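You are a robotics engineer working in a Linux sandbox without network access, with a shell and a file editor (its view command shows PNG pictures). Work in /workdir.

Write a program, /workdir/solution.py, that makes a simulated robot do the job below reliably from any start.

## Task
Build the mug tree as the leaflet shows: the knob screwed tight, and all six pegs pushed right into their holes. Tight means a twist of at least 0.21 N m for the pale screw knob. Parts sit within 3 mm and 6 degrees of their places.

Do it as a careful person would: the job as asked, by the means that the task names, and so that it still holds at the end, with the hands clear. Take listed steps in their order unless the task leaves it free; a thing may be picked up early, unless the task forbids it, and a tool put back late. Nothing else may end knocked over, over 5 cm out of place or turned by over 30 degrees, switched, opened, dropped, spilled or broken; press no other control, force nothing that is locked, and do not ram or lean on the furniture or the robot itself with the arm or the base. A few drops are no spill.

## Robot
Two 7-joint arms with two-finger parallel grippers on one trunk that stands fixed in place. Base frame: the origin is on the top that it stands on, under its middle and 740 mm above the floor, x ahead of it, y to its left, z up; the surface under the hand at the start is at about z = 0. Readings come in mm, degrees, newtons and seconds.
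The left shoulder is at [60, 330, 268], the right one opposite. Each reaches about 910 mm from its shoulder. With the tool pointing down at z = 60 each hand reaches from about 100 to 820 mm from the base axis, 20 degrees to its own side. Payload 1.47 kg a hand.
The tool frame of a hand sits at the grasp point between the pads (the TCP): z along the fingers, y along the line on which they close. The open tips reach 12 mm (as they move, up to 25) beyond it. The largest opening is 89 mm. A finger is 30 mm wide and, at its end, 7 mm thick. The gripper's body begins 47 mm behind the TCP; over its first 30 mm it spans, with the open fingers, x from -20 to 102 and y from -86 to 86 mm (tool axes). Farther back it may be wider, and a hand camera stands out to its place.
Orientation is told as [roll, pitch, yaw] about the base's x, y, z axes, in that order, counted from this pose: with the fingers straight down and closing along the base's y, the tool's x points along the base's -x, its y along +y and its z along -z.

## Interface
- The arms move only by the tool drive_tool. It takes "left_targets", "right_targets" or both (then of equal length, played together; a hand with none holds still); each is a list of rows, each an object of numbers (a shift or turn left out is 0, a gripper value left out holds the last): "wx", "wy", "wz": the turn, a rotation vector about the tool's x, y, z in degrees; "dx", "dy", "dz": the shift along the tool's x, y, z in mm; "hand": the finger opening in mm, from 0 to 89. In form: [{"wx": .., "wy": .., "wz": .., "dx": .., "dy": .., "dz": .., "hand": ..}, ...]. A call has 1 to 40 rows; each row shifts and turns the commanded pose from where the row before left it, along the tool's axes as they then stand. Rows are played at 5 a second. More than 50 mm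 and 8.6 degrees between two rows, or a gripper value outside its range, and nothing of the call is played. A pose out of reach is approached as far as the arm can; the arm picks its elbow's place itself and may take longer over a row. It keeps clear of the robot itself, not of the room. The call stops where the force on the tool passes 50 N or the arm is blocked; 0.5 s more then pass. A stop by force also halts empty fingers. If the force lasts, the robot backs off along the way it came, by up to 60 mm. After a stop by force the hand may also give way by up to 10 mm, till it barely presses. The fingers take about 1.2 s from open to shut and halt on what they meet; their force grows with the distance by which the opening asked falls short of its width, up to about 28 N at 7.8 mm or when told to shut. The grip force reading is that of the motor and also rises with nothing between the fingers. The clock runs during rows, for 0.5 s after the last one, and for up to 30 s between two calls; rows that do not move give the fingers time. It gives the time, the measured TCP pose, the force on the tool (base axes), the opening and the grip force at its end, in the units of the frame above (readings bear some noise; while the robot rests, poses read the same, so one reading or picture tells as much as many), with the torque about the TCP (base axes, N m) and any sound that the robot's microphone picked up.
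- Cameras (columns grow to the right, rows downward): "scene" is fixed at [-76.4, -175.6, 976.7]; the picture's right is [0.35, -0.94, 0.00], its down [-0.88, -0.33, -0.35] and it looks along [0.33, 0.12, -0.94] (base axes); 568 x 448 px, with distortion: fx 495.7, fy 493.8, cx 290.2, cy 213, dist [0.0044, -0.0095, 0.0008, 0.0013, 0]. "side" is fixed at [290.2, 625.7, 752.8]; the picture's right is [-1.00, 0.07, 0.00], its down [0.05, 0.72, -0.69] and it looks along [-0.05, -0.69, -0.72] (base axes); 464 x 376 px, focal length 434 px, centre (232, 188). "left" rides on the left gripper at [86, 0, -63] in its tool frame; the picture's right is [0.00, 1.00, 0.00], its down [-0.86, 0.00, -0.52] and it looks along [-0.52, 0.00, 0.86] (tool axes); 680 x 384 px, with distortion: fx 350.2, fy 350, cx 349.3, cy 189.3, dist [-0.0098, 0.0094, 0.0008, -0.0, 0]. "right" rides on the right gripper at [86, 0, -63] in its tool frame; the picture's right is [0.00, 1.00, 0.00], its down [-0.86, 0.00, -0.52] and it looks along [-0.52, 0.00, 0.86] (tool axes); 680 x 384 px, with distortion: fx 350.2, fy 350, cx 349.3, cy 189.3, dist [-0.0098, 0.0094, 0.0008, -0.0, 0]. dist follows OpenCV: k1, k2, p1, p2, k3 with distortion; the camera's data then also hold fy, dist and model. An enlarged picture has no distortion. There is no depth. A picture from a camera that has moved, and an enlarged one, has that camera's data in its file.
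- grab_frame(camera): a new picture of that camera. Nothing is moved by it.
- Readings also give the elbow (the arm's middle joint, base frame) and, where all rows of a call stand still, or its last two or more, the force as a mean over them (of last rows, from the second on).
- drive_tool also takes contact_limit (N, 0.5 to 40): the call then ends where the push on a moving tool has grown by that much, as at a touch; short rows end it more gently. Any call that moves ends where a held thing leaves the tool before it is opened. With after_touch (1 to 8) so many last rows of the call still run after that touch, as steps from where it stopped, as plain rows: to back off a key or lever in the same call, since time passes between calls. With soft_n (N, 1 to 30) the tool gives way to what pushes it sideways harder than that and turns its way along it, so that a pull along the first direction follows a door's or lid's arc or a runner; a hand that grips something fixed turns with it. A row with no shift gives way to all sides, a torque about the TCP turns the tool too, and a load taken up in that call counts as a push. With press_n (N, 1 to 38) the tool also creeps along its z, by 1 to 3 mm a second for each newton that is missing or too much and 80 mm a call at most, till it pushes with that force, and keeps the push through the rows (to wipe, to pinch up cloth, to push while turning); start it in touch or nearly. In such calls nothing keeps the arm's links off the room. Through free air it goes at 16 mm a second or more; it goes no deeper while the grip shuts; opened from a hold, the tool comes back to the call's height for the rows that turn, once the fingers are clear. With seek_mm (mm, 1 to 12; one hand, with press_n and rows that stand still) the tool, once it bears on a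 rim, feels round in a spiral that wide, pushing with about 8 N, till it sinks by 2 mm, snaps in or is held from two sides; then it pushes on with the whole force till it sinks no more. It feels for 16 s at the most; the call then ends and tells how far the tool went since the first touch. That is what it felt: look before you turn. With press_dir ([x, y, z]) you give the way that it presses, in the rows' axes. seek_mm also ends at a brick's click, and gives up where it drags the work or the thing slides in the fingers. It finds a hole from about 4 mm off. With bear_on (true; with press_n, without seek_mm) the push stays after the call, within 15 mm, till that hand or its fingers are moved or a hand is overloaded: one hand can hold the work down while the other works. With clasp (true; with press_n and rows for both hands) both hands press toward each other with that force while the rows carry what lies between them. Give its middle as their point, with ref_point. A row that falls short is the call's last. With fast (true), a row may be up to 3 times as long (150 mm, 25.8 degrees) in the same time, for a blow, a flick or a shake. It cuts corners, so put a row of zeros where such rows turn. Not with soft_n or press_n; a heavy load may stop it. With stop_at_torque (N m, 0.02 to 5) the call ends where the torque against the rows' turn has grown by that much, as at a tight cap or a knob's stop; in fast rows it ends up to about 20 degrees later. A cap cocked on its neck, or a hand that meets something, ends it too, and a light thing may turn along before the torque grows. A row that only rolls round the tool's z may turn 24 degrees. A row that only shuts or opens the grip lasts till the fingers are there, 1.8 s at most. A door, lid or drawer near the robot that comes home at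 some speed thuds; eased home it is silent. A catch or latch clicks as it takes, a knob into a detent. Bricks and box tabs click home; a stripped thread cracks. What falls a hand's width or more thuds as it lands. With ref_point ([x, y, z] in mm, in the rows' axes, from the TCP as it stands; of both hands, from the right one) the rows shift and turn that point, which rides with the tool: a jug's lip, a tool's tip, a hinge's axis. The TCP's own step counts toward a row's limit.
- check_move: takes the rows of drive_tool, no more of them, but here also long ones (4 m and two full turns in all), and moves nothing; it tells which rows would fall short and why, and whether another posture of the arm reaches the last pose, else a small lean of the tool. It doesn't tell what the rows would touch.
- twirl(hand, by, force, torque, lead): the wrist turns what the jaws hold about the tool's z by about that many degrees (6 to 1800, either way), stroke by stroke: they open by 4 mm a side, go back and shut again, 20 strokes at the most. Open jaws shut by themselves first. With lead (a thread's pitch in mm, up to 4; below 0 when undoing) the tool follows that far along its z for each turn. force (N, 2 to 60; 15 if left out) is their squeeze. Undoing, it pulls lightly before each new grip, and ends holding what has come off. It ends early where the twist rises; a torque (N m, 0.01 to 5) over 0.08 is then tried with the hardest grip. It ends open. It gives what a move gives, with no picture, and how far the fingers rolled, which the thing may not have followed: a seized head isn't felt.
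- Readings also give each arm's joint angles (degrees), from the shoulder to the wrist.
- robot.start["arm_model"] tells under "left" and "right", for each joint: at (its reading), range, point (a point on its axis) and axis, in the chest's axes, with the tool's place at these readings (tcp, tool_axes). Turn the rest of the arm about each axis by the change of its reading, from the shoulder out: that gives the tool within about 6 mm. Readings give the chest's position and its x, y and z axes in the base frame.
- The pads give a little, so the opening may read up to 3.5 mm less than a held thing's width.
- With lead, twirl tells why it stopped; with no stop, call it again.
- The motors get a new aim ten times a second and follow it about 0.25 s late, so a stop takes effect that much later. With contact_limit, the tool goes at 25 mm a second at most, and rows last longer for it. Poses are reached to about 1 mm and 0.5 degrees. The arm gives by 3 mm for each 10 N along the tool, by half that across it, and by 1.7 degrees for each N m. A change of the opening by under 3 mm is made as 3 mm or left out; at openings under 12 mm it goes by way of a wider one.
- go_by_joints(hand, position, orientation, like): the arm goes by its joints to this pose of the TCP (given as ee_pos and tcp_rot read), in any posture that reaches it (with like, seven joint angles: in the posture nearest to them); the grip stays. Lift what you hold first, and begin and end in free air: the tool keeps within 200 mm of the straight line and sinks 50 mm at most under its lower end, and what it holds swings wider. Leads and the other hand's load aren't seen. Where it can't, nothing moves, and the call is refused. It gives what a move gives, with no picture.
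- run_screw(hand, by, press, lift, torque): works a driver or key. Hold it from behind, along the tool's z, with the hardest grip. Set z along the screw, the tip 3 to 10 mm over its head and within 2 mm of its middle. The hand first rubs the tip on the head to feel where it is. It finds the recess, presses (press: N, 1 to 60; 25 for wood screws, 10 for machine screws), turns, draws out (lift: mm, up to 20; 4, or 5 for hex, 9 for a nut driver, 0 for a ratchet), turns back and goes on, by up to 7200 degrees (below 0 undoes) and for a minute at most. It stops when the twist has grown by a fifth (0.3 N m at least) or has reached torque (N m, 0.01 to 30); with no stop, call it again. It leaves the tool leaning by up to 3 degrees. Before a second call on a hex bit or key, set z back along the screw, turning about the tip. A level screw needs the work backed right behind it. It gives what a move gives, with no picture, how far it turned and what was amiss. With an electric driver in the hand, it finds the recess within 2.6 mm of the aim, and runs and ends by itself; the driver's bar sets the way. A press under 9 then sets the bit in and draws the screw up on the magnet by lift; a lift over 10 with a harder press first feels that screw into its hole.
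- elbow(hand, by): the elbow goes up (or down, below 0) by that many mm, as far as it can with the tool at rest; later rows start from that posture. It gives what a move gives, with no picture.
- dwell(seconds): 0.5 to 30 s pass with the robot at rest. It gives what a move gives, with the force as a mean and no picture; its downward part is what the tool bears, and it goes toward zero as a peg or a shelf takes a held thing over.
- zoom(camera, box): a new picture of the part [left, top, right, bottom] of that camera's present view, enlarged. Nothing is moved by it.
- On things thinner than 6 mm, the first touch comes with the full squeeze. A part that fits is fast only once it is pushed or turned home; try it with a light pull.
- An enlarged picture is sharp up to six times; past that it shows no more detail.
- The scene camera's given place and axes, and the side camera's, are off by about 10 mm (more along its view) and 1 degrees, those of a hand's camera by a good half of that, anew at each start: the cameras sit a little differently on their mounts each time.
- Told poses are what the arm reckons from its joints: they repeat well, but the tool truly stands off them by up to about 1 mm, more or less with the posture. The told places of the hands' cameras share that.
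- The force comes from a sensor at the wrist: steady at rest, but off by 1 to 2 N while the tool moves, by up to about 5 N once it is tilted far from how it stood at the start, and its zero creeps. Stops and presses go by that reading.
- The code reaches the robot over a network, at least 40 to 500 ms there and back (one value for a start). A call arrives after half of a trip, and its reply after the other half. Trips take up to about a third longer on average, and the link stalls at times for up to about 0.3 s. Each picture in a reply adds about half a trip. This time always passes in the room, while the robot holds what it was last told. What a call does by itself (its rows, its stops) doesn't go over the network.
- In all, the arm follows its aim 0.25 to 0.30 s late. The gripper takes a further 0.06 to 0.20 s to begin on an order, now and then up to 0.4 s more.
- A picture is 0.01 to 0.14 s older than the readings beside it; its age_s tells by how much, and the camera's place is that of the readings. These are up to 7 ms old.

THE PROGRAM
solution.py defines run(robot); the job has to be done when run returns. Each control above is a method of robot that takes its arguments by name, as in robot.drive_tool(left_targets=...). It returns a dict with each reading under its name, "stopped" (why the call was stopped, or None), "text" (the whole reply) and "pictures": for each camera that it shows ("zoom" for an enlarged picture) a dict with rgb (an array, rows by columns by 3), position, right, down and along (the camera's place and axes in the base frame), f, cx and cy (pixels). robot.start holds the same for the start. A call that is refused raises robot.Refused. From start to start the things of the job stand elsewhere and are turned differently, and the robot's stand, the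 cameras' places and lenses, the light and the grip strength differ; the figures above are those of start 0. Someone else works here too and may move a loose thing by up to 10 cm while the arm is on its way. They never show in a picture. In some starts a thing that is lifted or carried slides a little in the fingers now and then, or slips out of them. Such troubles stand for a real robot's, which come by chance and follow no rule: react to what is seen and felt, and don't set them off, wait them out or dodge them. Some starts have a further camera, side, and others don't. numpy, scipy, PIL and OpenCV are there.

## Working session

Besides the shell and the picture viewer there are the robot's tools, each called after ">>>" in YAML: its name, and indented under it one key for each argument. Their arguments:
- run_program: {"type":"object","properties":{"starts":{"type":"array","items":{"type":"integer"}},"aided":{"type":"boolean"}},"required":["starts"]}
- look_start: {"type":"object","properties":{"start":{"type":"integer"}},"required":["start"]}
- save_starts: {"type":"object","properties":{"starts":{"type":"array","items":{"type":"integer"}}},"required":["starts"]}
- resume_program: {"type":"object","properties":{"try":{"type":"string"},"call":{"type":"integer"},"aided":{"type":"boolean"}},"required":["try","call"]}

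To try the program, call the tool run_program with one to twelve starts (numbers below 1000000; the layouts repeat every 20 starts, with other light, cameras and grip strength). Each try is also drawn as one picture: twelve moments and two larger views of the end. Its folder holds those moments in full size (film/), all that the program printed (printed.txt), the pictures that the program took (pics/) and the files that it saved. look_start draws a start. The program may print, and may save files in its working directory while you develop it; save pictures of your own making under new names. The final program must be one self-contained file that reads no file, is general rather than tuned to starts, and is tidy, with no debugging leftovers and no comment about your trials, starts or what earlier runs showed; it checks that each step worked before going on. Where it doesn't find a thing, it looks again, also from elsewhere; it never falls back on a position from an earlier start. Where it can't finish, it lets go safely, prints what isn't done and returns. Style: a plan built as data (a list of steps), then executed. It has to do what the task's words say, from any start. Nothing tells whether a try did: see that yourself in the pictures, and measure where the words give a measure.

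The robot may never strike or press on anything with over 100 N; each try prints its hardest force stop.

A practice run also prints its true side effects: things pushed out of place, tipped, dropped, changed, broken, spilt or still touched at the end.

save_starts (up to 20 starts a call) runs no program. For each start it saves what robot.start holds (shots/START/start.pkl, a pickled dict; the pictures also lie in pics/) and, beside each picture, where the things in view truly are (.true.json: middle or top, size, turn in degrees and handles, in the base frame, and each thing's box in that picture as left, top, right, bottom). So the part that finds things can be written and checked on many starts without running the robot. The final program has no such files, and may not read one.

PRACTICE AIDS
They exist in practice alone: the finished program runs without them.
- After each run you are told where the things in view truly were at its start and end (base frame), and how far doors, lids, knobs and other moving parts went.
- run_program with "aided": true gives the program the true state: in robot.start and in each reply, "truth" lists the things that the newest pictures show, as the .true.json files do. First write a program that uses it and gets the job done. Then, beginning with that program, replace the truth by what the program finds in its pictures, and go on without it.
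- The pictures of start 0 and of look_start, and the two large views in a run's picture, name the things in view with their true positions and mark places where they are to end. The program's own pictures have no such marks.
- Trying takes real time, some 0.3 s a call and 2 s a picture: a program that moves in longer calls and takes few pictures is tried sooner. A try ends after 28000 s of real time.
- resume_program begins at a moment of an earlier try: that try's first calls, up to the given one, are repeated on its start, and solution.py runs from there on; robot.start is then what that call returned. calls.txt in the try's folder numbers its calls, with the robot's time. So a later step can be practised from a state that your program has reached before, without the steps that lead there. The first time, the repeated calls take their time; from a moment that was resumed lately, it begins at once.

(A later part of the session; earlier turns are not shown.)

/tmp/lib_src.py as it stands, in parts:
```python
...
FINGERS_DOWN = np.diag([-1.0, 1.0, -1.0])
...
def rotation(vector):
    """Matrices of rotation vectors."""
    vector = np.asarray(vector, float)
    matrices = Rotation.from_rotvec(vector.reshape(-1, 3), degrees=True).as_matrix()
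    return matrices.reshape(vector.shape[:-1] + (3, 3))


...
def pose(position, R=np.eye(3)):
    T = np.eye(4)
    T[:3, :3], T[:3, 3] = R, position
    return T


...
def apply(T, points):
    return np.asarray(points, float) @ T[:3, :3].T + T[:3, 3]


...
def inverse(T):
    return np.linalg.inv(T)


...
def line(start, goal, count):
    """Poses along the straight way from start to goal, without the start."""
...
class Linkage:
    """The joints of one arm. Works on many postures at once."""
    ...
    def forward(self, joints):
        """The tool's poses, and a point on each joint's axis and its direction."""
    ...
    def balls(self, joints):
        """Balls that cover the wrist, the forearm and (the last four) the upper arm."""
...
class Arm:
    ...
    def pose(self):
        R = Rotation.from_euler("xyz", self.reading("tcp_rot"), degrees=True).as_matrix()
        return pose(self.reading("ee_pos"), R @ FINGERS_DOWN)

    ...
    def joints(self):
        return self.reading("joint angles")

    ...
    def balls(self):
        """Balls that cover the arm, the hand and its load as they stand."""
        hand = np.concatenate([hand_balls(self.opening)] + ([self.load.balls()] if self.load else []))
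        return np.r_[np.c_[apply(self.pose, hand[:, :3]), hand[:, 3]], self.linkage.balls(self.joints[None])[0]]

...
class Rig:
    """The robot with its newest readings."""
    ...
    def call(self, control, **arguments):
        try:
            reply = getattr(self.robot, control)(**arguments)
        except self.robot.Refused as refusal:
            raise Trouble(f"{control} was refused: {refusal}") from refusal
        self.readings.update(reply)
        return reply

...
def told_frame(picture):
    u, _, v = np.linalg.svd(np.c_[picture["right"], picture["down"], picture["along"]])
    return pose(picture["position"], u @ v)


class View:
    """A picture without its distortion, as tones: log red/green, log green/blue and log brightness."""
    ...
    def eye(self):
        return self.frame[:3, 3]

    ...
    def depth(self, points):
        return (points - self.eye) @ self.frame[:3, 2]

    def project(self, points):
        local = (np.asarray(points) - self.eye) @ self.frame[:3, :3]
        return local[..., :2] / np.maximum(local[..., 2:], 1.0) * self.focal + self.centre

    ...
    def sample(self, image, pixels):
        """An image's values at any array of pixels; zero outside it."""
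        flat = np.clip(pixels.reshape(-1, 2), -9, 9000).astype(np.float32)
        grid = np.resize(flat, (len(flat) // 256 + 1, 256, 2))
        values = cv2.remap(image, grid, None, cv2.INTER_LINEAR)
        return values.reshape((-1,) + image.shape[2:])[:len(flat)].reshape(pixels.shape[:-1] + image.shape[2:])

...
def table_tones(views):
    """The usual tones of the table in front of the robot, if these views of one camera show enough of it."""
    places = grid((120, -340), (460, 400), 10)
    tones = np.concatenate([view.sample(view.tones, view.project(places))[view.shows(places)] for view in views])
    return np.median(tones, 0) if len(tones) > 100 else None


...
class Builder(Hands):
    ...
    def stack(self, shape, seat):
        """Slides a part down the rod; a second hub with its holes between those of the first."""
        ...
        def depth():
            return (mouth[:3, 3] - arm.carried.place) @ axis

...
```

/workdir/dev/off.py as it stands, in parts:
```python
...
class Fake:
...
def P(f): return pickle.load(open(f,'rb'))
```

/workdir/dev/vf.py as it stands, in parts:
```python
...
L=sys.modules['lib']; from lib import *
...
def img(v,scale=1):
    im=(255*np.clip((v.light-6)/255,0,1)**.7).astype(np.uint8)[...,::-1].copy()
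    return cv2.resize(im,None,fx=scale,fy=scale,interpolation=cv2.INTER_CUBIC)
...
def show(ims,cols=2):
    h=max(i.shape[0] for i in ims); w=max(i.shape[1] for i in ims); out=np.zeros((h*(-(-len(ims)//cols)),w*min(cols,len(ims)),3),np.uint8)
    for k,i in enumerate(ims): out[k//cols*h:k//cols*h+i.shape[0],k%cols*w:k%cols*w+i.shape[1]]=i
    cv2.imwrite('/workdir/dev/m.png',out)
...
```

```bash
cd /workdir; cat dev/vf.py dev/spy.py dev/lg.sh dev/fall.sh dev/build.sh; cat /tmp/v2.py /tmp/v3.py /tmp/k.py; ls dev runs; df -h . | tail -1
```

```text
# view/redo logged fits: python3 dev/vf.py RUN fit#...   (red = prior, green = result)
import sys,os; sys.path.insert(0,'/workdir/dev')
from off import *
if 'lib' not in sys.modules: lib()
L=sys.modules['lib']; from lib import *
np.set_printoptions(suppress=True,linewidth=200,precision=2)
SH={s.name:s for s in (HUB,SPACER,COLLAR,KNOB,PEG,FOOT,ROD)}; SH['disc']=DISC; SH['block']=Turned("block","pale",[(12,0),(12,20)])
def rd(run): return run if '/' in run else glob.glob(f'/workdir/runs/{run}')[0]
def V(run,n,frame=None,tool=None,table=None,in_way=None):
    d=P(f'{rd(run)}/v{n:03d}.pkl'); p=d['pic']; p['rgb']=cv2.imdecode(p['rgb'],1)
    v=View(p,d['frame'] if frame is None else frame,d['table'] if table is None else table,d['tool'] if tool is None else tool,d['opening'],d['in_way'] if in_way is None else in_way); v.truth=d['truth']; v.side=d['side']; v.n=n; return v
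_f={}
def F(run,k):
    if run not in _f: _f[run]=P(f'{rd(run)}/fits.pkl')
    f=dict(_f[run][k]); f['views']=[V(run,*a) for a in f['views']]
    for key in('things','hiding'): f[key]=[Thing(SH[n],T) for n,T in f[key] if n in SH]
    return f
def img(v,scale=1):
    im=(255*np.clip((v.light-6)/255,0,1)**.7).astype(np.uint8)[...,::-1].copy()
    return cv2.resize(im,None,fx=scale,fy=scale,interpolation=cv2.INTER_CUBIC)
def dots(im,v,pts,c,scale=1):
    for q in (v.project(pts)+.5)*scale-.5: cv2.circle(im,tuple(np.round(np.clip(q,-999,9999)*8).astype(int)),9,c,-1,cv2.LINE_AA,3)
def show(ims,cols=2):
    h=max(i.shape[0] for i in ims); w=max(i.shape[1] for i in ims); out=np.zeros((h*(-(-len(ims)//cols)),w*min(cols,len(ims)),3),np.uint8)
    for k,i in enumerate(ims): out[k//cols*h:k//cols*h+i.shape[0],k%cols*w:k%cols*w+i.shape[1]]=i
    cv2.imwrite('/workdir/dev/m.png',out)
def drawfit(f,scale=1,motion=None):
    out=[]
    for v in f['views']:
        im=img(v,scale)
        for M,c in((np.eye(4),(0,0,255)),(f['motion'] if motion is None else motion,(0,255,0))): dots(im,v,visible_edges(v,[t.moved(M) for t in f['things']],f['hiding'],**f['marks']).points,c,scale)
        out.append(im)
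    return out
if __name__=='__main__':
    sc=float(os.environ.get('S',1)); show([i for k in sys.argv[2:] for i in (drawfit(F(sys.argv[1],int(k)),sc)[-int(os.environ.get('N',9)):] if k[0]!='v' else [img(V(sys.argv[1],int(k[1:])),sc)])],int(os.environ.get('C',2)))


# ======== dev spy
import sys as _sys, pickle as _pickle, time as _time, traceback as _tb
np.set_printoptions(suppress=True, linewidth=250, precision=1, sign=' ')
_log = open('log.txt', 'w'); _S = dict(pic=0, clock=0, rig=None, truth=[], meta={}, fits=[], t0=_time.time(), b=None)
def LOG(*a): print(f"{_S['clock']:6.1f}", *a, file=_log, flush=True)
def _who(n=3):
    skip = ('drive', 'follow', 'call', 'spy_call', 'carry_out', 'spy_carry', 'run', '_who', 'spy_fit', 'spy_look', '<lambda>', '<listcomp>', '<module>', 'spy_can', 'take_any')
    return '>'.join([f.name for f in _tb.extract_stack() if f.filename.endswith(('solution.py', 'lib_src.py')) and f.name not in skip][-n:])
def _true(T): return [(t['name'].split()[-1], *map(int, t['centre']), int(t['yaw']), t['tilt']) for t in T if 'leaf' not in t['name']]
_call = Rig.call
def spy_call(self, control, **k):
    r = _call(self, control, **k); _S['clock'] = r.get('clock', _S['clock']); _S['rig'] = self; _S['last'] = r
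    if control in ('grab_frame', 'zoom'):
        _S['pic'] += 1; _S['truth'] = r.get('truth') or []
        tree = [t for t in _true(_S['truth']) if t[3] > 90 or t[0] == 'foot']
        LOG(f"PIC {_S['pic']} {k['camera']} {_who()}", str(tree).replace(' ', '') if tree else '')
    else:
        for a in self.arms:
            if a.side + '_targets' in k or k.get('hand') == a.side or control == 'dwell':
                o = {x: (y if isinstance(y, (bool, str)) else np.round(y, 2).tolist()) for x, y in k.items() if 'targets' not in x and x != 'hand'}
                extra = [l[:150] for l in r['text'].split('\n') if l and not l.startswith(('left_', 'right_', 'chest', 'clock', 'left joints', 'right joints', 'stopped'))]
                LOG(f"{a.side[0]} {_who()} n{len(k.get(a.side + '_targets', []))} {o or ''} p{a.pose[:3, 3]} F{a.force} tw{a.twist:.2f} o{a.opening} J{a.joints.round().astype(int)}", 'STOP ' + r['stopped'][:90] if r['stopped'] else '', extra or '')
    return r
Rig.call = spy_call
_can = Arm.can_follow
def spy_can(self, path):
    ok = _can(self, path)
    if not ok:
        rows = rows_for(self.aim, resample(self.aim, path, 100, 20)[:ROWS_A_CALL])
        LOG('REFUSED', self.side, _who(), path[-1][:3, 3], path[-1][:3, 2], len(rows), self.rig.robot.check_move(**{f"{self.side}_targets": rows})["text"][:500].replace('\n', ' | '))
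    return ok
Arm.can_follow = spy_can
_look = Camera.look
def spy_look(self, *a, **k):
    v = _look(self, *a, **k); v.n = _S['pic']; p = dict(list(_S['last']['pictures'].values())[0]); p['rgb'] = cv2.imencode('.png', p['rgb'])[1]
    _pickle.dump(dict(pic=p, side=self.arm.side, frame=v.frame, table=v.table, tool=v.tool, opening=v.opening, in_way=v.in_way, truth=_S['truth']), open(f'v{v.n:03d}.pkl', 'wb'))
    return v
Camera.look = spy_look
_fit = fit
def _th(ts): return [(t.shape.name if t.shape is not DISC else 'disc', t.frame.copy()) for t in ts]
def spy_fit(views, things, spread, about=None, hiding=(), reach=4.0, **marks):
    f = _fit(views, things, spread, about, hiding, reach, **marks); who = _who()
    if 'find_parts' not in who and 'rated' not in who and 'swivelled' not in who and 'guess_held' not in who:
        c = things[0].middle
        LOG(f"   fit#{len(_S['fits'])} {who} v{[getattr(v, 'n', 0) for v in views]} {[t.shape.name for t in things]} d{apply(f.motion, c) - c} r{rotation_vector(f.motion[:3, :3])} -> {apply(f.motion, things[0].place)} yaw{things[0].moved(f.motion).yaw:.1f} ag{f.agreement:.2f} n{f.count}")
        _S['fits'].append(dict(views=[(getattr(v, 'n', 0), v.frame, v.tool, v.table, v.in_way) for v in views], things=_th(things), spread=spread, about=about, hiding=_th(hiding), reach=reach, marks=marks, motion=f.motion))
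    return f
fit = spy_fit
_held = measure_held
def measure_held(view, load):
    r, a = _held(view, load); LOG(f"   held v{getattr(view, 'n', 0)} {load.shape.name} {load.middle} -> {r.middle} turn{angle_between(r.axis, load.axis):.1f} ag{a:.2f}"); _S['fits'].append(dict(views=[(getattr(view, 'n', 0), view.frame, view.tool, view.table, view.in_way)], things=_th([load]), hiding=[], marks=dict(holes=False), motion=r.frame @ inverse(load.frame))); LOG(f"   fit#{len(_S['fits']) - 1} measure_held"); return r, a
_mount = camera_mount
def camera_mount(views):
    M, a = _mount(views); d = inverse(pose(CAMERA_PLACE, CAMERA_AXES)) @ M; LOG('MOUNT', d[:3, 3], rotation_vector(d[:3, :3]), round(a, 2)); return M, a
_stock = Bench.take_stock
def spy_stock(self, *a):
    _stock(self, *a); LOG('STOCK foot', self.foot.place[:2], [(t.shape.name, *t.middle.round().astype(int).tolist(), round(t.yaw if t.upright else bearing(t.axis))) for t in self.loose + self.bystanders], 'leaflet', None if self.leaflet is None else (self.leaflet[:2, 3], bearing(self.leaflet[:3, 0])), 'wall', self.wall)
Bench.take_stock = spy_stock
_carry = carry_out; _marks = []
def spy_carry(b, name, *a):
    LOG('=====', name); _S['b'] = b
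    try: return _carry(b, name, *a)
    finally:
        _marks.append(round(_S['clock'])); _pickle.dump(_S['fits'], open('fits.pkl', 'wb'))
carry_out = spy_carry
_init = Trouble.__init__
def _tinit(self, *a): LOG('!!!!!', type(self).__name__, *a); _init(self, *a)
Trouble.__init__ = _tinit
_run = run
def run(robot):
    _pickle.dump(dict(robot.start), open('start.pkl', 'wb'))
    try: _run(robot)
    finally: print(_marks, 'real %.0f cpu %.0f' % (_time.time() - _S['t0'], _time.process_time()))
#!/bin/bash
# lg.sh RUN t0 t1 : compact log
awk -v a=$2 -v b=$3 '$1>=a && $1<=b' /workdir/runs/$1/log.txt | sed -E 's/STOP stopped in //; s/\((left|right) hand\): //; s/the force on the tool changed.*/TOUCH/; s/the torque grew.*/TORQUE/; s/; the commanded pose.*//; s/\{.contact_limit.: ([0-9.]+)\}/c\1/; s/\{.stop_at_torque.: ([0-9.]+)\}/t\1/; s/ \[.stops so far.*//; s/>move n/ n/; s/ +/ /g; s/\[ /[/g; s/ \]/]/g' | { if [ -z "$J" ]; then sed -E 's/ J\[[^]]*\]//'; else cat; fi; } | { if [ -z "$T" ]; then sed -E '/ PIC /s/ \[\(.*//'; else cat; fi; } | cut -c1-${W:-190}
#!/bin/bash
# run the fake on many layouts, 2 at a time
cd /workdir; rm -f /tmp/fa_*.txt; echo "$@" | tr ' ' '\n' | xargs -P2 -I{} sh -c 'timeout 280 python3 dev/fake.py {} > /tmp/fa_{}.txt 2>&1'; for n in "$@"; do uniq -c /tmp/fa_$n.txt | sed 's/^ *1 //; s/Not done: \([^;]*\);.*/NOT DONE from \1/' | grep -v "is built" | cut -c1-200; done
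#!/bin/bash
# build.sh [extra files]: concatenates src (+ extras) into solution.py
cd /workdir; cat src/*.py "$@" > solution.py; python3 -m py_compile solution.py
import sys,re; sys.path.insert(0,'/workdir/dev')
from vf import *
ims=[]
for a in sys.argv[1:]:
    run,k=a.split(':'); f=F(run,int(k)); v=f['views'][0]; th=f['things'][0].moved(f['motion'])
    spine = apply(th.frame, UP * np.linspace(0.3, 0.9, 7)[:, None] * th.shape.height)
    im=img(v,1); dots(im,v,visible_edges(v,[th]).points,(0,255,0)); dots(im,v,spine,(0,0,255)); ims.append(im)
    ims.append(np.dstack([(v.colours[th.shape.colour]*255*(.5+.5*v.clear)).astype(np.uint8)]*3))
    print(a,presence(v,th),v.shows(spine),'table',v.table); print(v.sample(v.tones,v.project(spine))-v.table)
show(ims,2)
import sys,re; sys.path.insert(0,'/workdir/dev')
from vf import *
show([img(V(sys.argv[1],int(n))) for n in sys.argv[2:]],2)
import sys,re; sys.path.insert(0,'/workdir/dev')
from vf import *
st=P('/workdir/runs/022_start86/start.pkl'); Lk=Linkage(st,'right')
j=np.array([[38,63,40,75,-78,114,150.]]); T,pts,ax=Lk.forward(j); print(T[0]); print(pts[0]); print(ax[0]); print(Lk.balls(j)[0])
print([ (t['name'],t['centre'],t.get('size')) for t in st['truth']][-3:])
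dev:
a.png
b.png
ba0.py
base.py
build.sh
col.py
comp.py
ed.py
extra_geo.py
fake.py
fall.sh
fcal.py
fcal2.py
fcal3.py
jcal.py
kin.py
layouts.png
lg.sh
lying.py
m.png
mont.py
mounts.pkl
off.py
prof.py
reach.py
rect.py
refit.py
sab.py
scenes0.png
scenes1.png
spy.py
spy2.py
src_022
summ.py
summ.txt
t21.py
t23.py
t24.py
t25.py
t26.py
t27.py
t28.py
t30.py
t31.py
t32.py
t33.py
t34.py
t35.py
t36.py
t37.py
tcal.py
vf.py
vt.py
why.py
x1.py
x2.py
x3.py
x4.py
x5.py
x6.py
x7.py
x8.py
x9.py
x_common.py

runs:
002_start0
003_start0
004_start0
005_start0
006_start1
007_start1
008_start1
009_start1
010_start20
010_start24
010_start26
010_start31
010_start33
010_start34
011_start1
012_start1
013_start1
013_start12
014_start1
014_start12
015_start1
015_start2
015_start3
015_start5
016_start1
016_start12
016_start2
016_start3
017_start1
017_start12
017_start2
017_start3
018_start10
018_start15
018_start5
018_start8
019_start10
019_start28
019_start5
019_start8
020_start41
020_start44
020_start53
021_start60
021_start67
021_start71
021_start73
022_start86
022_start87
022_start89
022_start94
022_start96
022_start97
022_start98
022_start99
/dev/vda        252G  4.3G   77G   6% /
```

```bash
cd /workdir; python3 /tmp/k.py; cat dev/off.py; ls shots | head -30; ls runs/022_start86/film; grep -n "leant\|blocked" runs/0{18,19,20,21,22}*/log.txt | cut -c1-330 | head -20
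```

```text
[[  0.18  -0.87   0.47 472.59]
 [ -0.37  -0.5   -0.78  31.75]
 [  0.91  -0.03  -0.41  67.65]
 [  0.     0.     0.     1.  ]]
[[  60.1  -329.9   268.  ]
 [  60.1  -329.9   268.  ]
 [ 265.87 -169.1   400.99]
 [ 259.48 -131.33  365.17]
 [ 336.45  182.35  227.26]
 [ 336.45  182.35  227.26]
 [ 402.76  149.31  128.83]]
[[ 0.    0.    1.  ]
 [-0.62  0.79  0.  ]
 [ 0.7   0.55  0.45]
 [-0.7   0.42  0.57]
 [ 0.06  0.84 -0.54]
 [-0.84 -0.25 -0.48]
 [ 0.47 -0.78 -0.41]]
[[ 336.45  182.35  227.26   64.  ]
 [ 331.96  123.68  265.18   60.  ]
 [ 327.47   65.02  303.1    56.  ]
 [ 322.98    6.35  341.03   54.  ]
 [ 318.49  -52.31  378.95   58.  ]
 [ 259.48 -131.33  365.17   72.  ]
 [ 191.69 -198.85  332.14   62.  ]
 [ 125.89 -264.37  300.07   66.  ]
 [  60.1  -329.9   268.     72.  ]]
[('short red collar', [507.0, -205.0, 10.0], [36.0, 36.0, 20.0]), ('pale screw knob', [380.0, -308.0, 16.0], [31.0, 31.0, 48.0]), ('mug tree leaflet', [629.0, 169.0, 133.0], [420.0, 193.0, 265.0])]
import sys,pickle,glob,json,time
sys.path.insert(0,'/workdir/dev')
def lib(*extra):
    g={'__name__':'lib'}; import types; m=types.ModuleType('lib'); sys.modules['lib']=m
    src=''.join(open(f).read() for f in sorted(glob.glob('/workdir/src/*.py'))+list(extra))
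    open('/tmp/lib_src.py','w').write(src)
    exec(compile(src,'/tmp/lib_src.py','exec'),m.__dict__); return m
class Fake:
    class Refused(Exception): pass
    def __init__(s,n): s.start=pickle.load(open(f'/workdir/shots/{n}/start.pkl','rb'))
def P(f): return pickle.load(open(f,'rb'))
0
1
10
11
12
13
14
15
16
17
18
19
2
3
4
5
6
7
8
9
00_0s.png
01_42s.png
02_65s.png
03_110s.png
04_167s.png
05_214s.png
06_303s.png
07_384s.png
08_539s.png
09_740s.png
10_823s.png
11_946s.png
runs/022_start86/log.txt:199: 260.7 r set_down>steer>move n3 {'contact_limit': 6} p[ 467.4   34.    61.7] F[-0.5  3.3 -1.6] tw-0.02 o30.3 J[ 38  63  40  75 -78 114 150] STOP stopped in row 3 (right hand): the arm was blocked (forearm on something outside); the com ['the right forearm leant on something, up to 54 N', 'hardest pre
runs/022_start86/log.txt:200: 262.7 r set_down>steer>move n10 {'contact_limit': 3} p[ 470.2   35.5   59.4] F[-0.4  3.1 -1.8] tw-0.01 o30.3 J[ 38  64  40  75 -78 113 150] STOP stopped in row 7 (right hand): the arm was blocked (forearm on something outside); the com ['the right forearm leant on something, up to 58 N', 'hardest pr
runs/022_start86/log.txt:201: 264.1 r set_down>release>set_fingers n1  p[ 470.    35.3   58.9] F[-0.5  3.1 -1. ] tw-0.01 o55.2 J[ 38  64  40  75 -78 113 151]  ['the right forearm leant on something, up to 9 N', 'hardest press of base, trunk or arm so far: 57 N', 'stops so far: 2']
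runs/022_start86/log.txt:202: 265.4 r relocate>set_down>move n3  p[ 451.9   64.7   74.4] F[-0.9  3.3 -1.5] tw-0.02 o55.2 J[ 44  65  40  68 -77 116 148] STOP stopped in row 3 (right hand): the arm was blocked; the commanded pose is now the measured ['the right forearm leant on something, up to 41 N', 'hardest press of base, trunk
runs/022_start94/log.txt:540: 655.0 l present_hole>turn_tree>roll n4  p[ 161.2  151.8  305.4] F[ 0.2 -0.2  0.2] tw-0.01 o45.6 J[-26 -86  32 140  37 119 113]  ['the left upper arm leant on something, up to 8 N']
runs/022_start94/log.txt:541: 658.0 l present_hole>turn_tree>roll n9  p[ 161.6  151.2  305.1] F[ 0.4 -3.6  0.1] tw0.17 o30.0 J[ -8 -75  31 143  32 107  72]  ['the left upper arm leant on something, up to 5 N']
runs/022_start94/log.txt:542: 659.8 l present_hole>turn_tree>roll n4  p[ 161.3  152.3  305.4] F[ 0.5 -0.2 -0.2] tw-0.00 o46.0 J[-26 -86  32 140  37 119 114]  ['the left upper arm leant on something, up to 5 N']
runs/022_start94/log.txt:543: 663.6 l present_hole>turn_tree>roll n9  p[ 161.4  152.3  303.8] F[ 0.1 -1.1 -2.9] tw-0.02 o30.0 J[ -8 -75  31 143  31 108  72]  ['the left upper arm leant on something, up to 5 N']
```

```bash
cd /workdir; cat > dev/t40.py <<'E'
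import sys; sys.path.insert(0,'/workdir/dev')
from vf import *
ims=[]
for a in sys.argv[1:]:
    n,cam=a.split(':')
    rb=Fake(int(n)); rig=Rig(rb); p=rb.start['pictures'][cam]; v=View(p,told_frame(p)); S=2
    im=img(v,S)
    for arm in rig.arms:
        print(a,arm.side,arm.joints)
        for b in arm.linkage.balls(arm.joints[None])[0]:
            c=(v.project(b[:3])+.5)*S-.5; r=b[3]*v.focal[0]/v.depth(b[:3])*S
            if v.depth(b[:3])>100: cv2.circle(im,tuple(c.astype(int).tolist()),int(r),(0,255,0),1,cv2.LINE_AA)
        _,pts,ax=arm.linkage.forward(arm.joints[None])
        for k in (1,3,5): 
            q=(v.project(np.array([pts[0,k],pts[0,k]+100*ax[0,k]]))+.5)*S-.5
            cv2.line(im,tuple(q[0].astype(int).tolist()),tuple(q[1].astype(int).tolist()),(0,0,255),2)
    ims.append(im)
show(ims,2)
E
python3 dev/t40.py 0:side 0:scene; for n in $(seq 0 19); do ls shots/$n/pics | grep -c side.png; done | tr '\n' ' '
```

```text
0:side left [  42.1  -13.9   -4.   114.1   -1.    79.7 -141.5]
0:side right [  71.1  -47.6  -41.3  130.6  -29.2   88.9 -139. ]
0:scene left [  42.1  -13.9   -4.   114.1   -1.    79.7 -141.5]
0:scene right [  71.1  -47.6  -41.3  130.6  -29.2   88.9 -139. ]
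1 1 1 1 1 1 1 1 1 1 1 1 1 1 1 1 1 1 1 1 
```

View /workdir/dev/m.png

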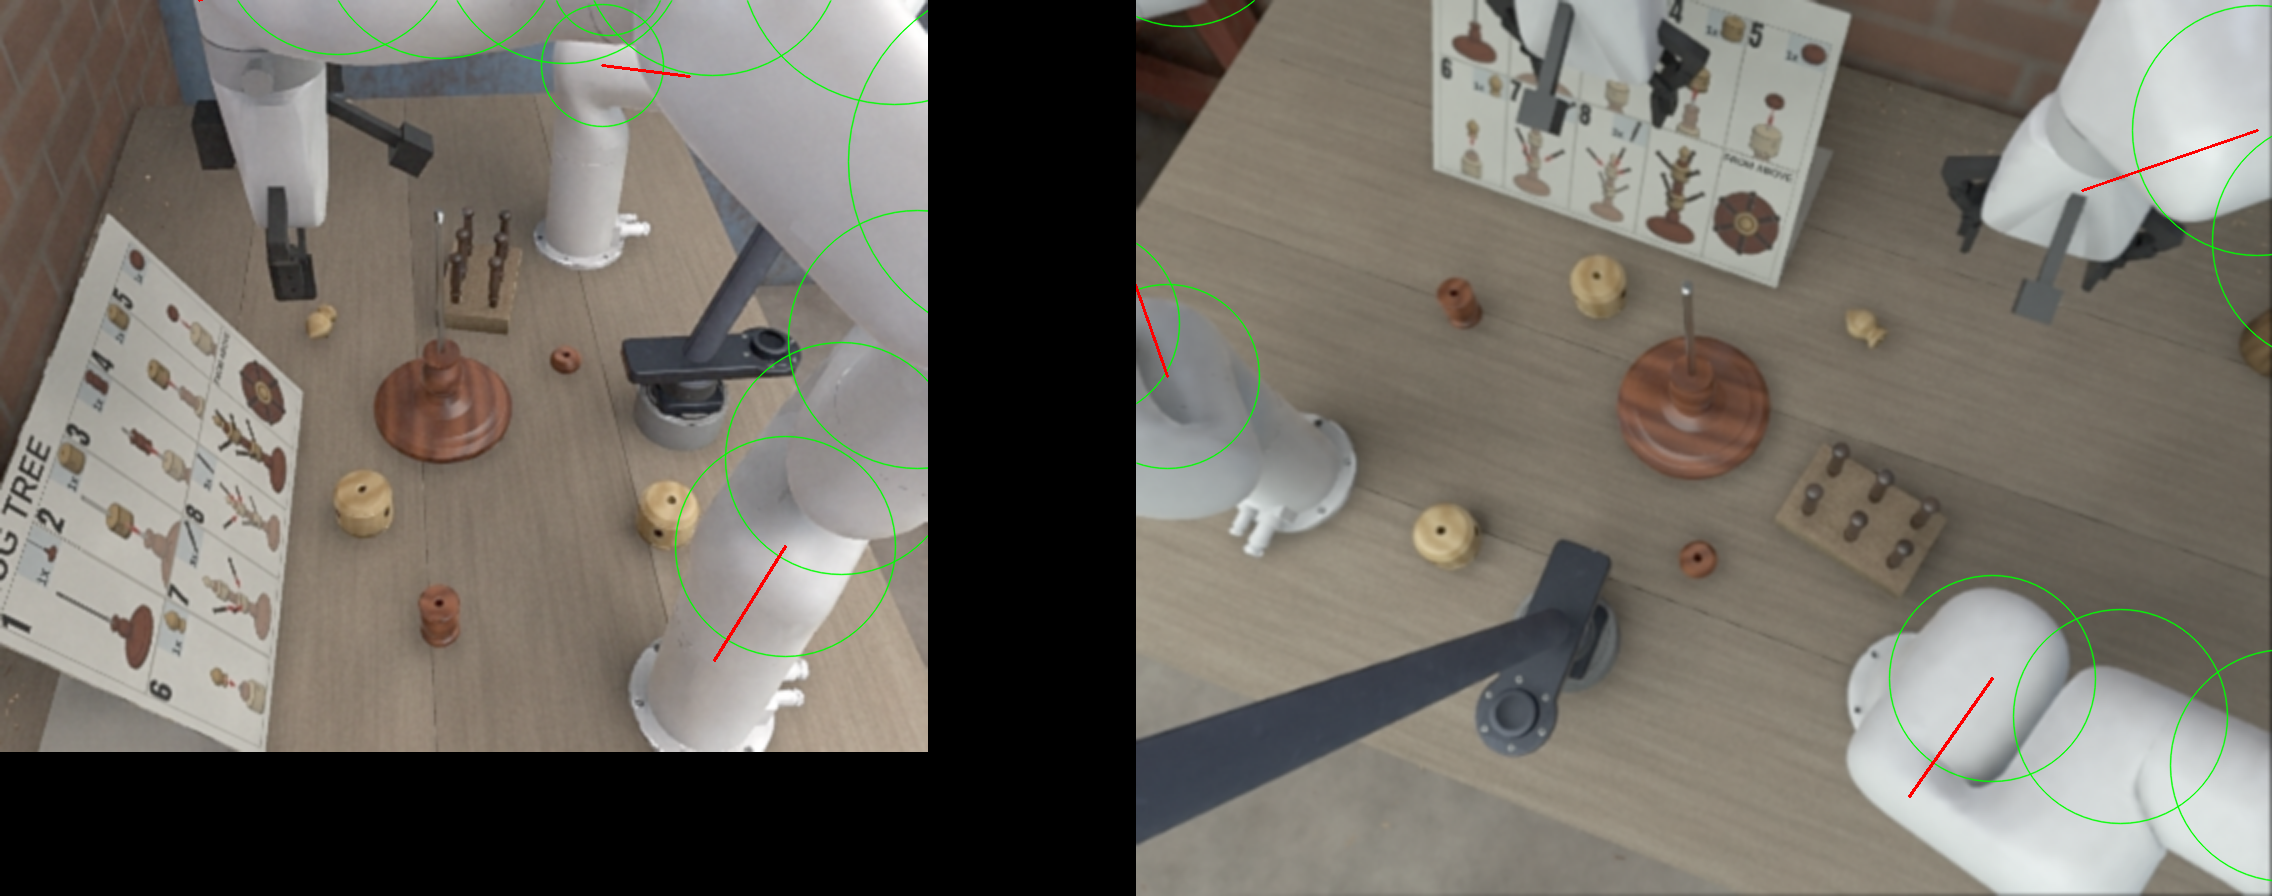

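```bash
cd /workdir; cat > dev/x10.py <<'E'

import pickle
def run(robot):
    rig = Rig(robot); rng = np.random.default_rng(int(abs(robot.start['left_ee_pos'][0]) * 10))
    pickle.dump(dict(robot.start), open('start.pkl', 'wb'))
    views = {n: View(p, told_frame(p)) for n, p in robot.start['pictures'].items() if n in ('scene', 'side')}
    def goto(arm, q):
        T = arm.linkage.forward(q[None])[0][0]
        e = Rotation.from_matrix(T[:3, :3] @ FINGERS_DOWN.T).as_euler('xyz', degrees=True)
        try:
            rig.call('go_by_joints', hand=arm.side, position=T[:3, 3].tolist(), orientation=e.tolist(), like=q.tolist()); return True
        except Trouble as t:
            print(str(t)[:100]); return False
    left, right = rig.arms
    print(goto(left, np.array([85, -25, 0, 100, 0, 110, 0.])), left.joints)
    arm = right; L = arm.linkage; shots = []
    Q = rng.uniform([-20, -10, -150, 30, -170, 0, -90], [130, 85, 150, 150, 170, 150, 90], (200000, 7))
    T, pts, ax = L.forward(Q)
    key = np.concatenate([pts[:, [3, 5]], T[:, None, :3, 3]], 1)
    px = views['scene'].project(key[:, :2])
    ok = (key[..., 2].min(1) > 350) & (key[..., 2].max(1) < 560) & (key[..., 0].max(1) < 520) & (key[..., 0].min(1) > 130) & (key[..., 1].max(1) < 260)
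    ok &= ((px > 50) & (px < views['scene'].size - 50)).all((1, 2))
    Q = Q[ok]; print(len(Q))
    for k in range(60):
        d = np.abs(Q - arm.joints).max(1); i = rng.choice(np.argsort(d)[:max(10, len(Q) // 8)])
        q, Q = Q[i], np.delete(Q, i, 0)
        if not goto(arm, q): continue
        rig.call('dwell', seconds=0.5)
        pics = {n: rig.call('grab_frame', camera=n)['pictures'][n] for n in views}
        shots.append(dict(q=arm.joints, ql=left.joints, pics=pics))
        if len(shots) >= 26: break
    pickle.dump(shots, open('shots.pkl', 'wb')); print(len(shots))
E
dev/build.sh dev/x10.py
```

```text
(no output)
```

>>> run_program:
  starts: [0,20,1,2]
  aided: true

```text
start 0: the program ran to its end; ended at 97 s after 133 calls; force stops 0; side effects: none; picture: runs/023_start0/film.png
truly, at the start (base frame, mm): mug tree foot middle [268.0, -29.0, 141.0], turned -87.0 degrees; pale peg hub middle [356.0, 112.0, 25.0], turned -93.0 degrees; dark mug peg middle [196.0, -177.0, 56.0], turned 77.0 degrees; dark mug peg middle [185.0, -223.0, 56.0], turned 77.0 degrees; dark mug peg middle [174.0, -270.0, 56.0], turned 77.0 degrees; pale peg hub middle [50.0, 147.0, 25.0], turned -61.0 degrees; dark mug peg middle [242.0, -188.0, 56.0], turned 77.0 degrees; dark mug peg middle [231.0, -235.0, 56.0], turned 77.0 degrees; dark mug peg middle [220.0, -281.0, 56.0], turned 77.0 degrees; long red spacer middle [286.0, 244.0, 26.0], turned -155.0 degrees; short red collar middle [116.0, -91.0, 10.0], turned -6.0 degrees; pale screw knob middle [414.0, -169.0, 16.0], turned -115.0 degrees; mug tree leaflet middle [531.0, 143.0, 133.0], turned -91.0 degrees; peg block middle [208.0, -229.0, 14.0], turned -103.0 degrees; round mallet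 middle [545.0, -590.0, 120.0], turned 90.0 degrees
truly, at the end (base frame, mm): mug tree foot middle [268.0, -29.0, 141.0], turned -87.0 degrees; pale peg hub middle [356.0, 112.0, 25.0], turned -93.0 degrees; dark mug peg middle [196.0, -177.0, 56.0], turned 77.0 degrees; dark mug peg middle [185.0, -223.0, 56.0], turned 77.0 degrees; dark mug peg middle [174.0, -270.0, 56.0], turned 77.0 degrees; pale peg hub middle [50.0, 147.0, 25.0], turned -61.0 degrees; dark mug peg middle [242.0, -188.0, 56.0], turned 77.0 degrees; dark mug peg middle [231.0, -235.0, 56.0], turned 77.0 degrees; dark mug peg middle [220.0, -281.0, 56.0], turned 77.0 degrees; long red spacer middle [286.0, 244.0, 26.0], turned -155.0 degrees; short red collar middle [116.0, -91.0, 10.0], turned -6.0 degrees; pale screw knob middle [414.0, -169.0, 16.0], turned -115.0 degrees
True [ 82.  -25.3   2.1 100.2   0.7 109.9  -0.9]
114
go_by_joints was refused: it found no way there; nothing moved
go_by_joints was refused: it found no way there; nothing moved
go_by_joints was refused: it found no way there; nothing moved
go_by_joints was refused: it found no way there; nothing moved
go_by_joints was refused: it found no way there; nothing moved
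go_by_joints was refused: it found no way there; nothing moved
go_by_joints was refused: it found no way there; nothing moved
go_by_joints was refused: it found no way there; nothing moved
go_by_joints was refused: it found no way there; nothing moved
go_by_joints was refused: it found no way there; nothing moved
go_by_joints was refused: it found no way there; nothing moved
go_by_joints was refused: it found no way there; nothing moved
go_by_joints was refused: it found no way there; nothing moved
go_by_joints was refused: it found no way there; nothing moved
go_by_joints was refused: it found no way there; nothing moved
go_by_joints was refused: it found no way there; nothing moved
go_by_joints was refused: it found no way there; nothing moved
go_by_joints was refused: it found no way there; nothing moved
go_by_joints was refused: it found no way there; nothing moved
go_by_joints was refused: it found no way there; nothing moved
go_by_joints was refused: it found no way there; nothing moved
go_by_joints was refused: it found no way there; nothing moved
go_by_joints was refused: it found no way there; nothing moved
go_by_joints was refused: it found no way there; nothing moved
go_by_joints was refused: it found no way there; nothing moved
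go_by_joints was refused: it found no way there; nothing moved
go_by_joints was refused: it found no way there; nothing moved
go_by_joints was refused: it found no way there; nothing moved
26

start 20: the program ran to its end; ended at 91 s after 127 calls; force stops 0; side effects: none; picture: runs/023_start20/film.png
truly, at the start (base frame, mm): mug tree foot middle [268.0, -29.0, 141.0], turned -87.0 degrees; pale peg hub middle [356.0, 112.0, 25.0], turned -93.0 degrees; dark mug peg middle [196.0, -177.0, 56.0], turned 77.0 degrees; dark mug peg middle [185.0, -223.0, 56.0], turned 77.0 degrees; dark mug peg middle [174.0, -270.0, 56.0], turned 77.0 degrees; pale peg hub middle [50.0, 147.0, 25.0], turned -61.0 degrees; dark mug peg middle [242.0, -188.0, 56.0], turned 77.0 degrees; dark mug peg middle [231.0, -235.0, 56.0], turned 77.0 degrees; dark mug peg middle [220.0, -281.0, 56.0], turned 77.0 degrees; long red spacer middle [286.0, 244.0, 26.0], turned -155.0 degrees; short red collar middle [116.0, -91.0, 10.0], turned -6.0 degrees; pale screw knob middle [414.0, -169.0, 16.0], turned -115.0 degrees; mug tree leaflet middle [531.0, 143.0, 133.0], turned -91.0 degrees; peg block middle [208.0, -229.0, 14.0], turned -103.0 degrees
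truly, at the end (base frame, mm): mug tree foot middle [268.0, -29.0, 141.0], turned -87.0 degrees; pale peg hub middle [356.0, 112.0, 25.0], turned -93.0 degrees; dark mug peg middle [196.0, -177.0, 56.0], turned 77.0 degrees; dark mug peg middle [185.0, -223.0, 56.0], turned 77.0 degrees; dark mug peg middle [174.0, -270.0, 56.0], turned 77.0 degrees; pale peg hub middle [50.0, 147.0, 25.0], turned -61.0 degrees; dark mug peg middle [242.0, -188.0, 56.0], turned 77.0 degrees; dark mug peg middle [231.0, -235.0, 56.0], turned 77.0 degrees; dark mug peg middle [220.0, -281.0, 56.0], turned 77.0 degrees; long red spacer middle [286.0, 244.0, 26.0], turned -155.0 degrees; short red collar middle [116.0, -91.0, 10.0], turned -6.0 degrees; pale screw knob middle [414.0, -169.0, 16.0], turned -115.0 degrees; mug tree leaflet middle [531.0, 143.0, 133.0], turned -91.0 degrees
True [ 81.5 -25.2   2.3 100.2   0.9 109.9  -1. ]
75
go_by_joints was refused: it found no way there; nothing moved
go_by_joints was refused: it found no way there; nothing moved
go_by_joints was refused: it found no way there; nothing moved
go_by_joints was refused: it found no way there; nothing moved
go_by_joints was refused: it found no way there; nothing moved
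go_by_joints was refused: it found no way there; nothing moved
go_by_joints was refused: it found no way there; nothing moved
go_by_joints was refused: it found no way there; nothing moved
go_by_joints was refused: it found no way there; nothing moved
go_by_joints was refused: it found no way there; nothing moved
go_by_joints was refused: it found no way there; nothing moved
go_by_joints was refused: it found no way there; nothing moved
go_by_joints was refused: it found no way there; nothing moved
go_by_joints was refused: it found no way there; nothing moved
go_by_joints was refused: it found no way there; nothing moved
go_by_joints was refused: it found no way there; nothing moved
go_by_joints was refused: it found no way there; nothing moved
go_by_joints was refused: it found no way there; nothing moved
go_by_joints was refused: it found no way there; nothing moved
go_by_joints was refused: it found no way there; nothing moved
go_by_joints was refused: it found no way there; nothing moved
go_by_joints was refused: it found no way there; nothing moved
26

start 1: the program ran to its end; ended at 107 s after 117 calls; force stops 0; side effects: none; picture: runs/023_start1/film.png
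truly, at the start (base frame, mm): mug tree foot middle [354.0, -30.0, 141.0], turned 1.0 degrees; pale peg hub middle [143.0, 4.0, 25.0], turned 130.0 degrees; dark mug peg middle [405.0, -249.0, 56.0], turned 53.0 degrees; dark mug peg middle [376.0, -287.0, 56.0], turned 53.0 degrees; dark mug peg middle [347.0, -325.0, 56.0], turned 53.0 degrees; pale peg hub middle [390.0, 203.0, 25.0], turned -22.0 degrees; dark mug peg middle [443.0, -278.0, 56.0], turned 53.0 degrees; dark mug peg middle [414.0, -316.0, 56.0], turned 53.0 degrees; dark mug peg middle [385.0, -354.0, 56.0], turned 53.0 degrees; long red spacer middle [450.0, 296.0, 26.0], turned -23.0 degrees; short red collar middle [322.0, 92.0, 10.0], turned -135.0 degrees; pale screw knob middle [402.0, -168.0, 24.0], turned 110.0 degrees; peg block middle [395.0, -301.0, 14.0], turned -127.0 degrees; mug tree leaflet middle [659.0, 162.0, 133.0], turned -82.0 degrees
truly, at the end (base frame, mm): mug tree foot middle [354.0, -30.0, 141.0], turned 1.0 degrees; pale peg hub middle [143.0, 4.0, 25.0], turned 130.0 degrees; dark mug peg middle [405.0, -249.0, 56.0], turned 53.0 degrees; dark mug peg middle [376.0, -287.0, 56.0], turned 53.0 degrees; dark mug peg middle [347.0, -325.0, 56.0], turned 53.0 degrees; pale peg hub middle [390.0, 203.0, 25.0], turned -22.0 degrees; dark mug peg middle [443.0, -278.0, 56.0], turned 53.0 degrees; dark mug peg middle [414.0, -316.0, 56.0], turned 53.0 degrees; dark mug peg middle [385.0, -354.0, 56.0], turned 53.0 degrees; long red spacer middle [450.0, 296.0, 26.0], turned -23.0 degrees; short red collar middle [322.0, 92.0, 10.0], turned -135.0 degrees; pale screw knob middle [402.0, -168.0, 24.0], turned 110.0 degrees
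True [ 82.  -25.2   2.  100.2   0.9 109.8  -1.2]
95
go_by_joints was refused: it found no way there; nothing moved
go_by_joints was refused: it found no way there; nothing moved
go_by_joints was refused: it found no way there; nothing moved
go_by_joints was refused: it found no way there; nothing moved
go_by_joints was refused: it found no way there; nothing moved
go_by_joints was refused: it found no way there; nothing moved
go_by_joints was refused: it found no way there; nothing moved
go_by_joints was refused: it found no way there; nothing moved
go_by_joints was refused: it found no way there; nothing moved
go_by_joints was refused: it found no way there; nothing moved
go_by_joints was refused: it found no way there; nothing moved
go_by_joints was refused: it found no way there; nothing moved
26

start 2: the program ran to its end; ended at 149 s after 110 calls; force stops 0; side effects: none; picture: runs/023_start2/film.png
truly, at the start (base frame, mm): mug tree foot middle [176.0, 29.0, 141.0], turned -25.0 degrees; pale peg hub middle [317.0, 204.0, 25.0], turned -143.0 degrees; dark mug peg middle [324.0, -182.0, 56.0], turned 101.0 degrees; dark mug peg middle [333.0, -230.0, 56.0], turned 101.0 degrees; dark mug peg middle [343.0, -277.0, 56.0], turned 101.0 degrees; pale peg hub middle [227.0, 305.0, 25.0], turned -142.0 degrees; dark mug peg middle [371.0, -173.0, 56.0], turned 101.0 degrees; dark mug peg middle [380.0, -220.0, 56.0], turned 101.0 degrees; dark mug peg middle [390.0, -267.0, 56.0], turned 101.0 degrees; long red spacer middle [239.0, 224.0, 26.0], turned 171.0 degrees; short red collar middle [428.0, 68.0, 10.0], turned -94.0 degrees; pale screw knob middle [454.0, -6.0, 24.0], turned 111.0 degrees; peg block middle [357.0, -225.0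, 14.0], turned -79.0 degrees; mug tree leaflet middle [540.0, 342.0, 133.0], turned -74.0 degrees; round mallet middle [645.0, -490.0, 120.0], turned 90.0 degrees
truly, at the end (base frame, mm): mug tree foot middle [176.0, 29.0, 141.0], turned -25.0 degrees; pale peg hub middle [317.0, 204.0, 25.0], turned -143.0 degrees; dark mug peg middle [324.0, -182.0, 56.0], turned 101.0 degrees; dark mug peg middle [333.0, -230.0, 56.0], turned 101.0 degrees; dark mug peg middle [343.0, -277.0, 56.0], turned 101.0 degrees; pale peg hub middle [227.0, 305.0, 25.0], turned -142.0 degrees; dark mug peg middle [371.0, -173.0, 56.0], turned 101.0 degrees; dark mug peg middle [380.0, -220.0, 56.0], turned 101.0 degrees; dark mug peg middle [390.0, -267.0, 56.0], turned 101.0 degrees; long red spacer middle [239.0, 224.0, 26.0], turned 171.0 degrees; short red collar middle [428.0, 68.0, 10.0], turned -94.0 degrees; pale screw knob middle [454.0, -6.0, 24.0], turned 111.0 degrees
True [ 81.7 -25.2   2.1 100.1   1.  109.9  -1.2]
405
go_by_joints was refused: it found no way there; nothing moved
go_by_joints was refused: it found no way there; nothing moved
go_by_joints was refused: it found no way there; nothing moved
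go_by_joints was refused: it found no way there; nothing moved
go_by_joints was refused: it found no way there; nothing moved
26
```

```bash
cd /workdir; cat > dev/t41.py <<'E'
import sys; sys.path.insert(0,'/workdir/dev')
from vf import *
def link_frames(L,q):
    R,t=np.eye(3),np.zeros(3); out=[]
    for i in range(7):
        p=R@L.points[i]+t; R=R@rotation(L.axes[i]*(q[i]-L.zero[i])); t=p-R@L.points[i]; out.append(pose(t,R))
    return out
def local_frames(L,q):
    """frames: A at the shoulder (link2), B elbow on link3, C elbow on link4, D wrist on link5, E wrist on link6; y along the hinge"""
    _,p,a=L.forward(q[None]); p,a=p[0],a[0]
    def fr(o,y,z): return pose(o,np.c_[np.cross(y,z),y,z])
    return dict(l1=fr(p[1],a[1],a[0]),l2=fr(p[1],a[1],a[2]),l3=fr(p[3],a[3],a[2]),l4=fr(p[3],a[3],a[4]),l5=fr(p[5],a[5],a[4]),l6=fr(p[5],a[5],a[6]))
BOX=dict(l1=((-110,-130,-130),(110,150,100)),l2=((-110,-130,-100),(110,150,230)),l3=((-140,-150,-200),(110,150,100)),l4=((-140,-150,-100),(160,150,250)),l5=((-110,-150,-230),(110,150,100)),l6=((-140,-130,-100),(140,130,150)))
if __name__=='__main__':
    G={k:np.stack(np.meshgrid(*[np.arange(a,b+1,5.) for a,b in zip(*v)],indexing='ij'),-1) for k,v in BOX.items()}
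    bg={k:np.zeros(g.shape[:3]) for k,g in G.items()}; seen={k:np.zeros(g.shape[:3]) for k,g in G.items()}; ims=[]
    for run in ('023_start0','023_start20','023_start1','023_start2'):
        st=P(f'runs/{run}/start.pkl'); L=Linkage(st,'right'); shots=P(f'runs/{run}/shots.pkl')
        for cam in shots[0]['pics']:
            vs=[View(s['pics'][cam],told_frame(s['pics'][cam])) for s in shots]
            tb=table_tones([View(st['pictures'][cam],told_frame(st['pictures'][cam]))])
            for s,v in zip(shots,vs):
                d=v.tones-tb; m=((d[...,0]+d[...,1]>-.07)).astype(np.float32)*v.clear
                if len(ims)<6 and np.random.rand()<.05: ims.append(np.concatenate([img(v)[:376,:464],np.dstack([(m*255).astype(np.uint8)]*3)[:376,:464]],1))
                for k,T in local_frames(L,s['q']).items():
                    W=apply(T,G[k]); px=v.project(W); ok=v.depth(W)>100
                    bg[k]+=v.sample(m,px)*ok; seen[k]+=v.sample(v.clear,px)*ok
        for k,T in local_frames(L,shots[0]['q']).items(): print(k,apply(inverse(T),L.forward(shots[0]['q'][None])[1][0]).round().tolist()) if run.endswith('t0') else 0
    pickle.dump((G,bg,seen),open('/tmp/carve.pkl','wb')); show(ims,2)
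E
python3 dev/t41.py
```

```text
l1 [[0.0, -0.0, 0.0], [0.0, -0.0, 0.0], [178.0, 0.0, 233.0], [209.0, 34.0, 209.0], [447.0, 263.0, 88.0], [447.0, 263.0, 88.0], [551.0, 201.0, 66.0]]
l2 [[0.0, 0.0, 0.0], [0.0, 0.0, 0.0], [-0.0, 0.0, 293.0], [40.0, 34.0, 293.0], [302.0, 263.0, 341.0], [302.0, 263.0, 341.0], [398.0, 201.0, 387.0]]
l3 [[-52.0, -0.0, -293.0], [-52.0, -0.0, -293.0], [-52.0, 0.0, 0.0], [0.0, 0.0, 0.0], [348.0, 0.0, 48.0], [348.0, 0.0, 48.0], [380.0, -110.0, 94.0]]
l4 [[296.0, -0.0, -27.0], [296.0, -0.0, -27.0], [4.0, 0.0, -52.0], [-0.0, -0.0, 0.0], [-78.0, 0.0, 343.0], [-78.0, 0.0, 343.0], [-126.0, -110.0, 371.0]]
l5 [[-150.0, 342.0, -370.0], [-150.0, 342.0, -370.0], [-33.0, 75.0, -395.0], [-31.0, 71.0, -343.0], [0.0, 0.0, -0.0], [0.0, 0.0, 0.0], [120.0, 0.0, 28.0]]
l6 [[399.0, 342.0, 19.0], [399.0, 342.0, 19.0], [372.0, 75.0, 136.0], [324.0, 71.0, 116.0], [-0.0, 0.0, 0.0], [-0.0, 0.0, -0.0], [-76.0, 0.0, 97.0]]
```

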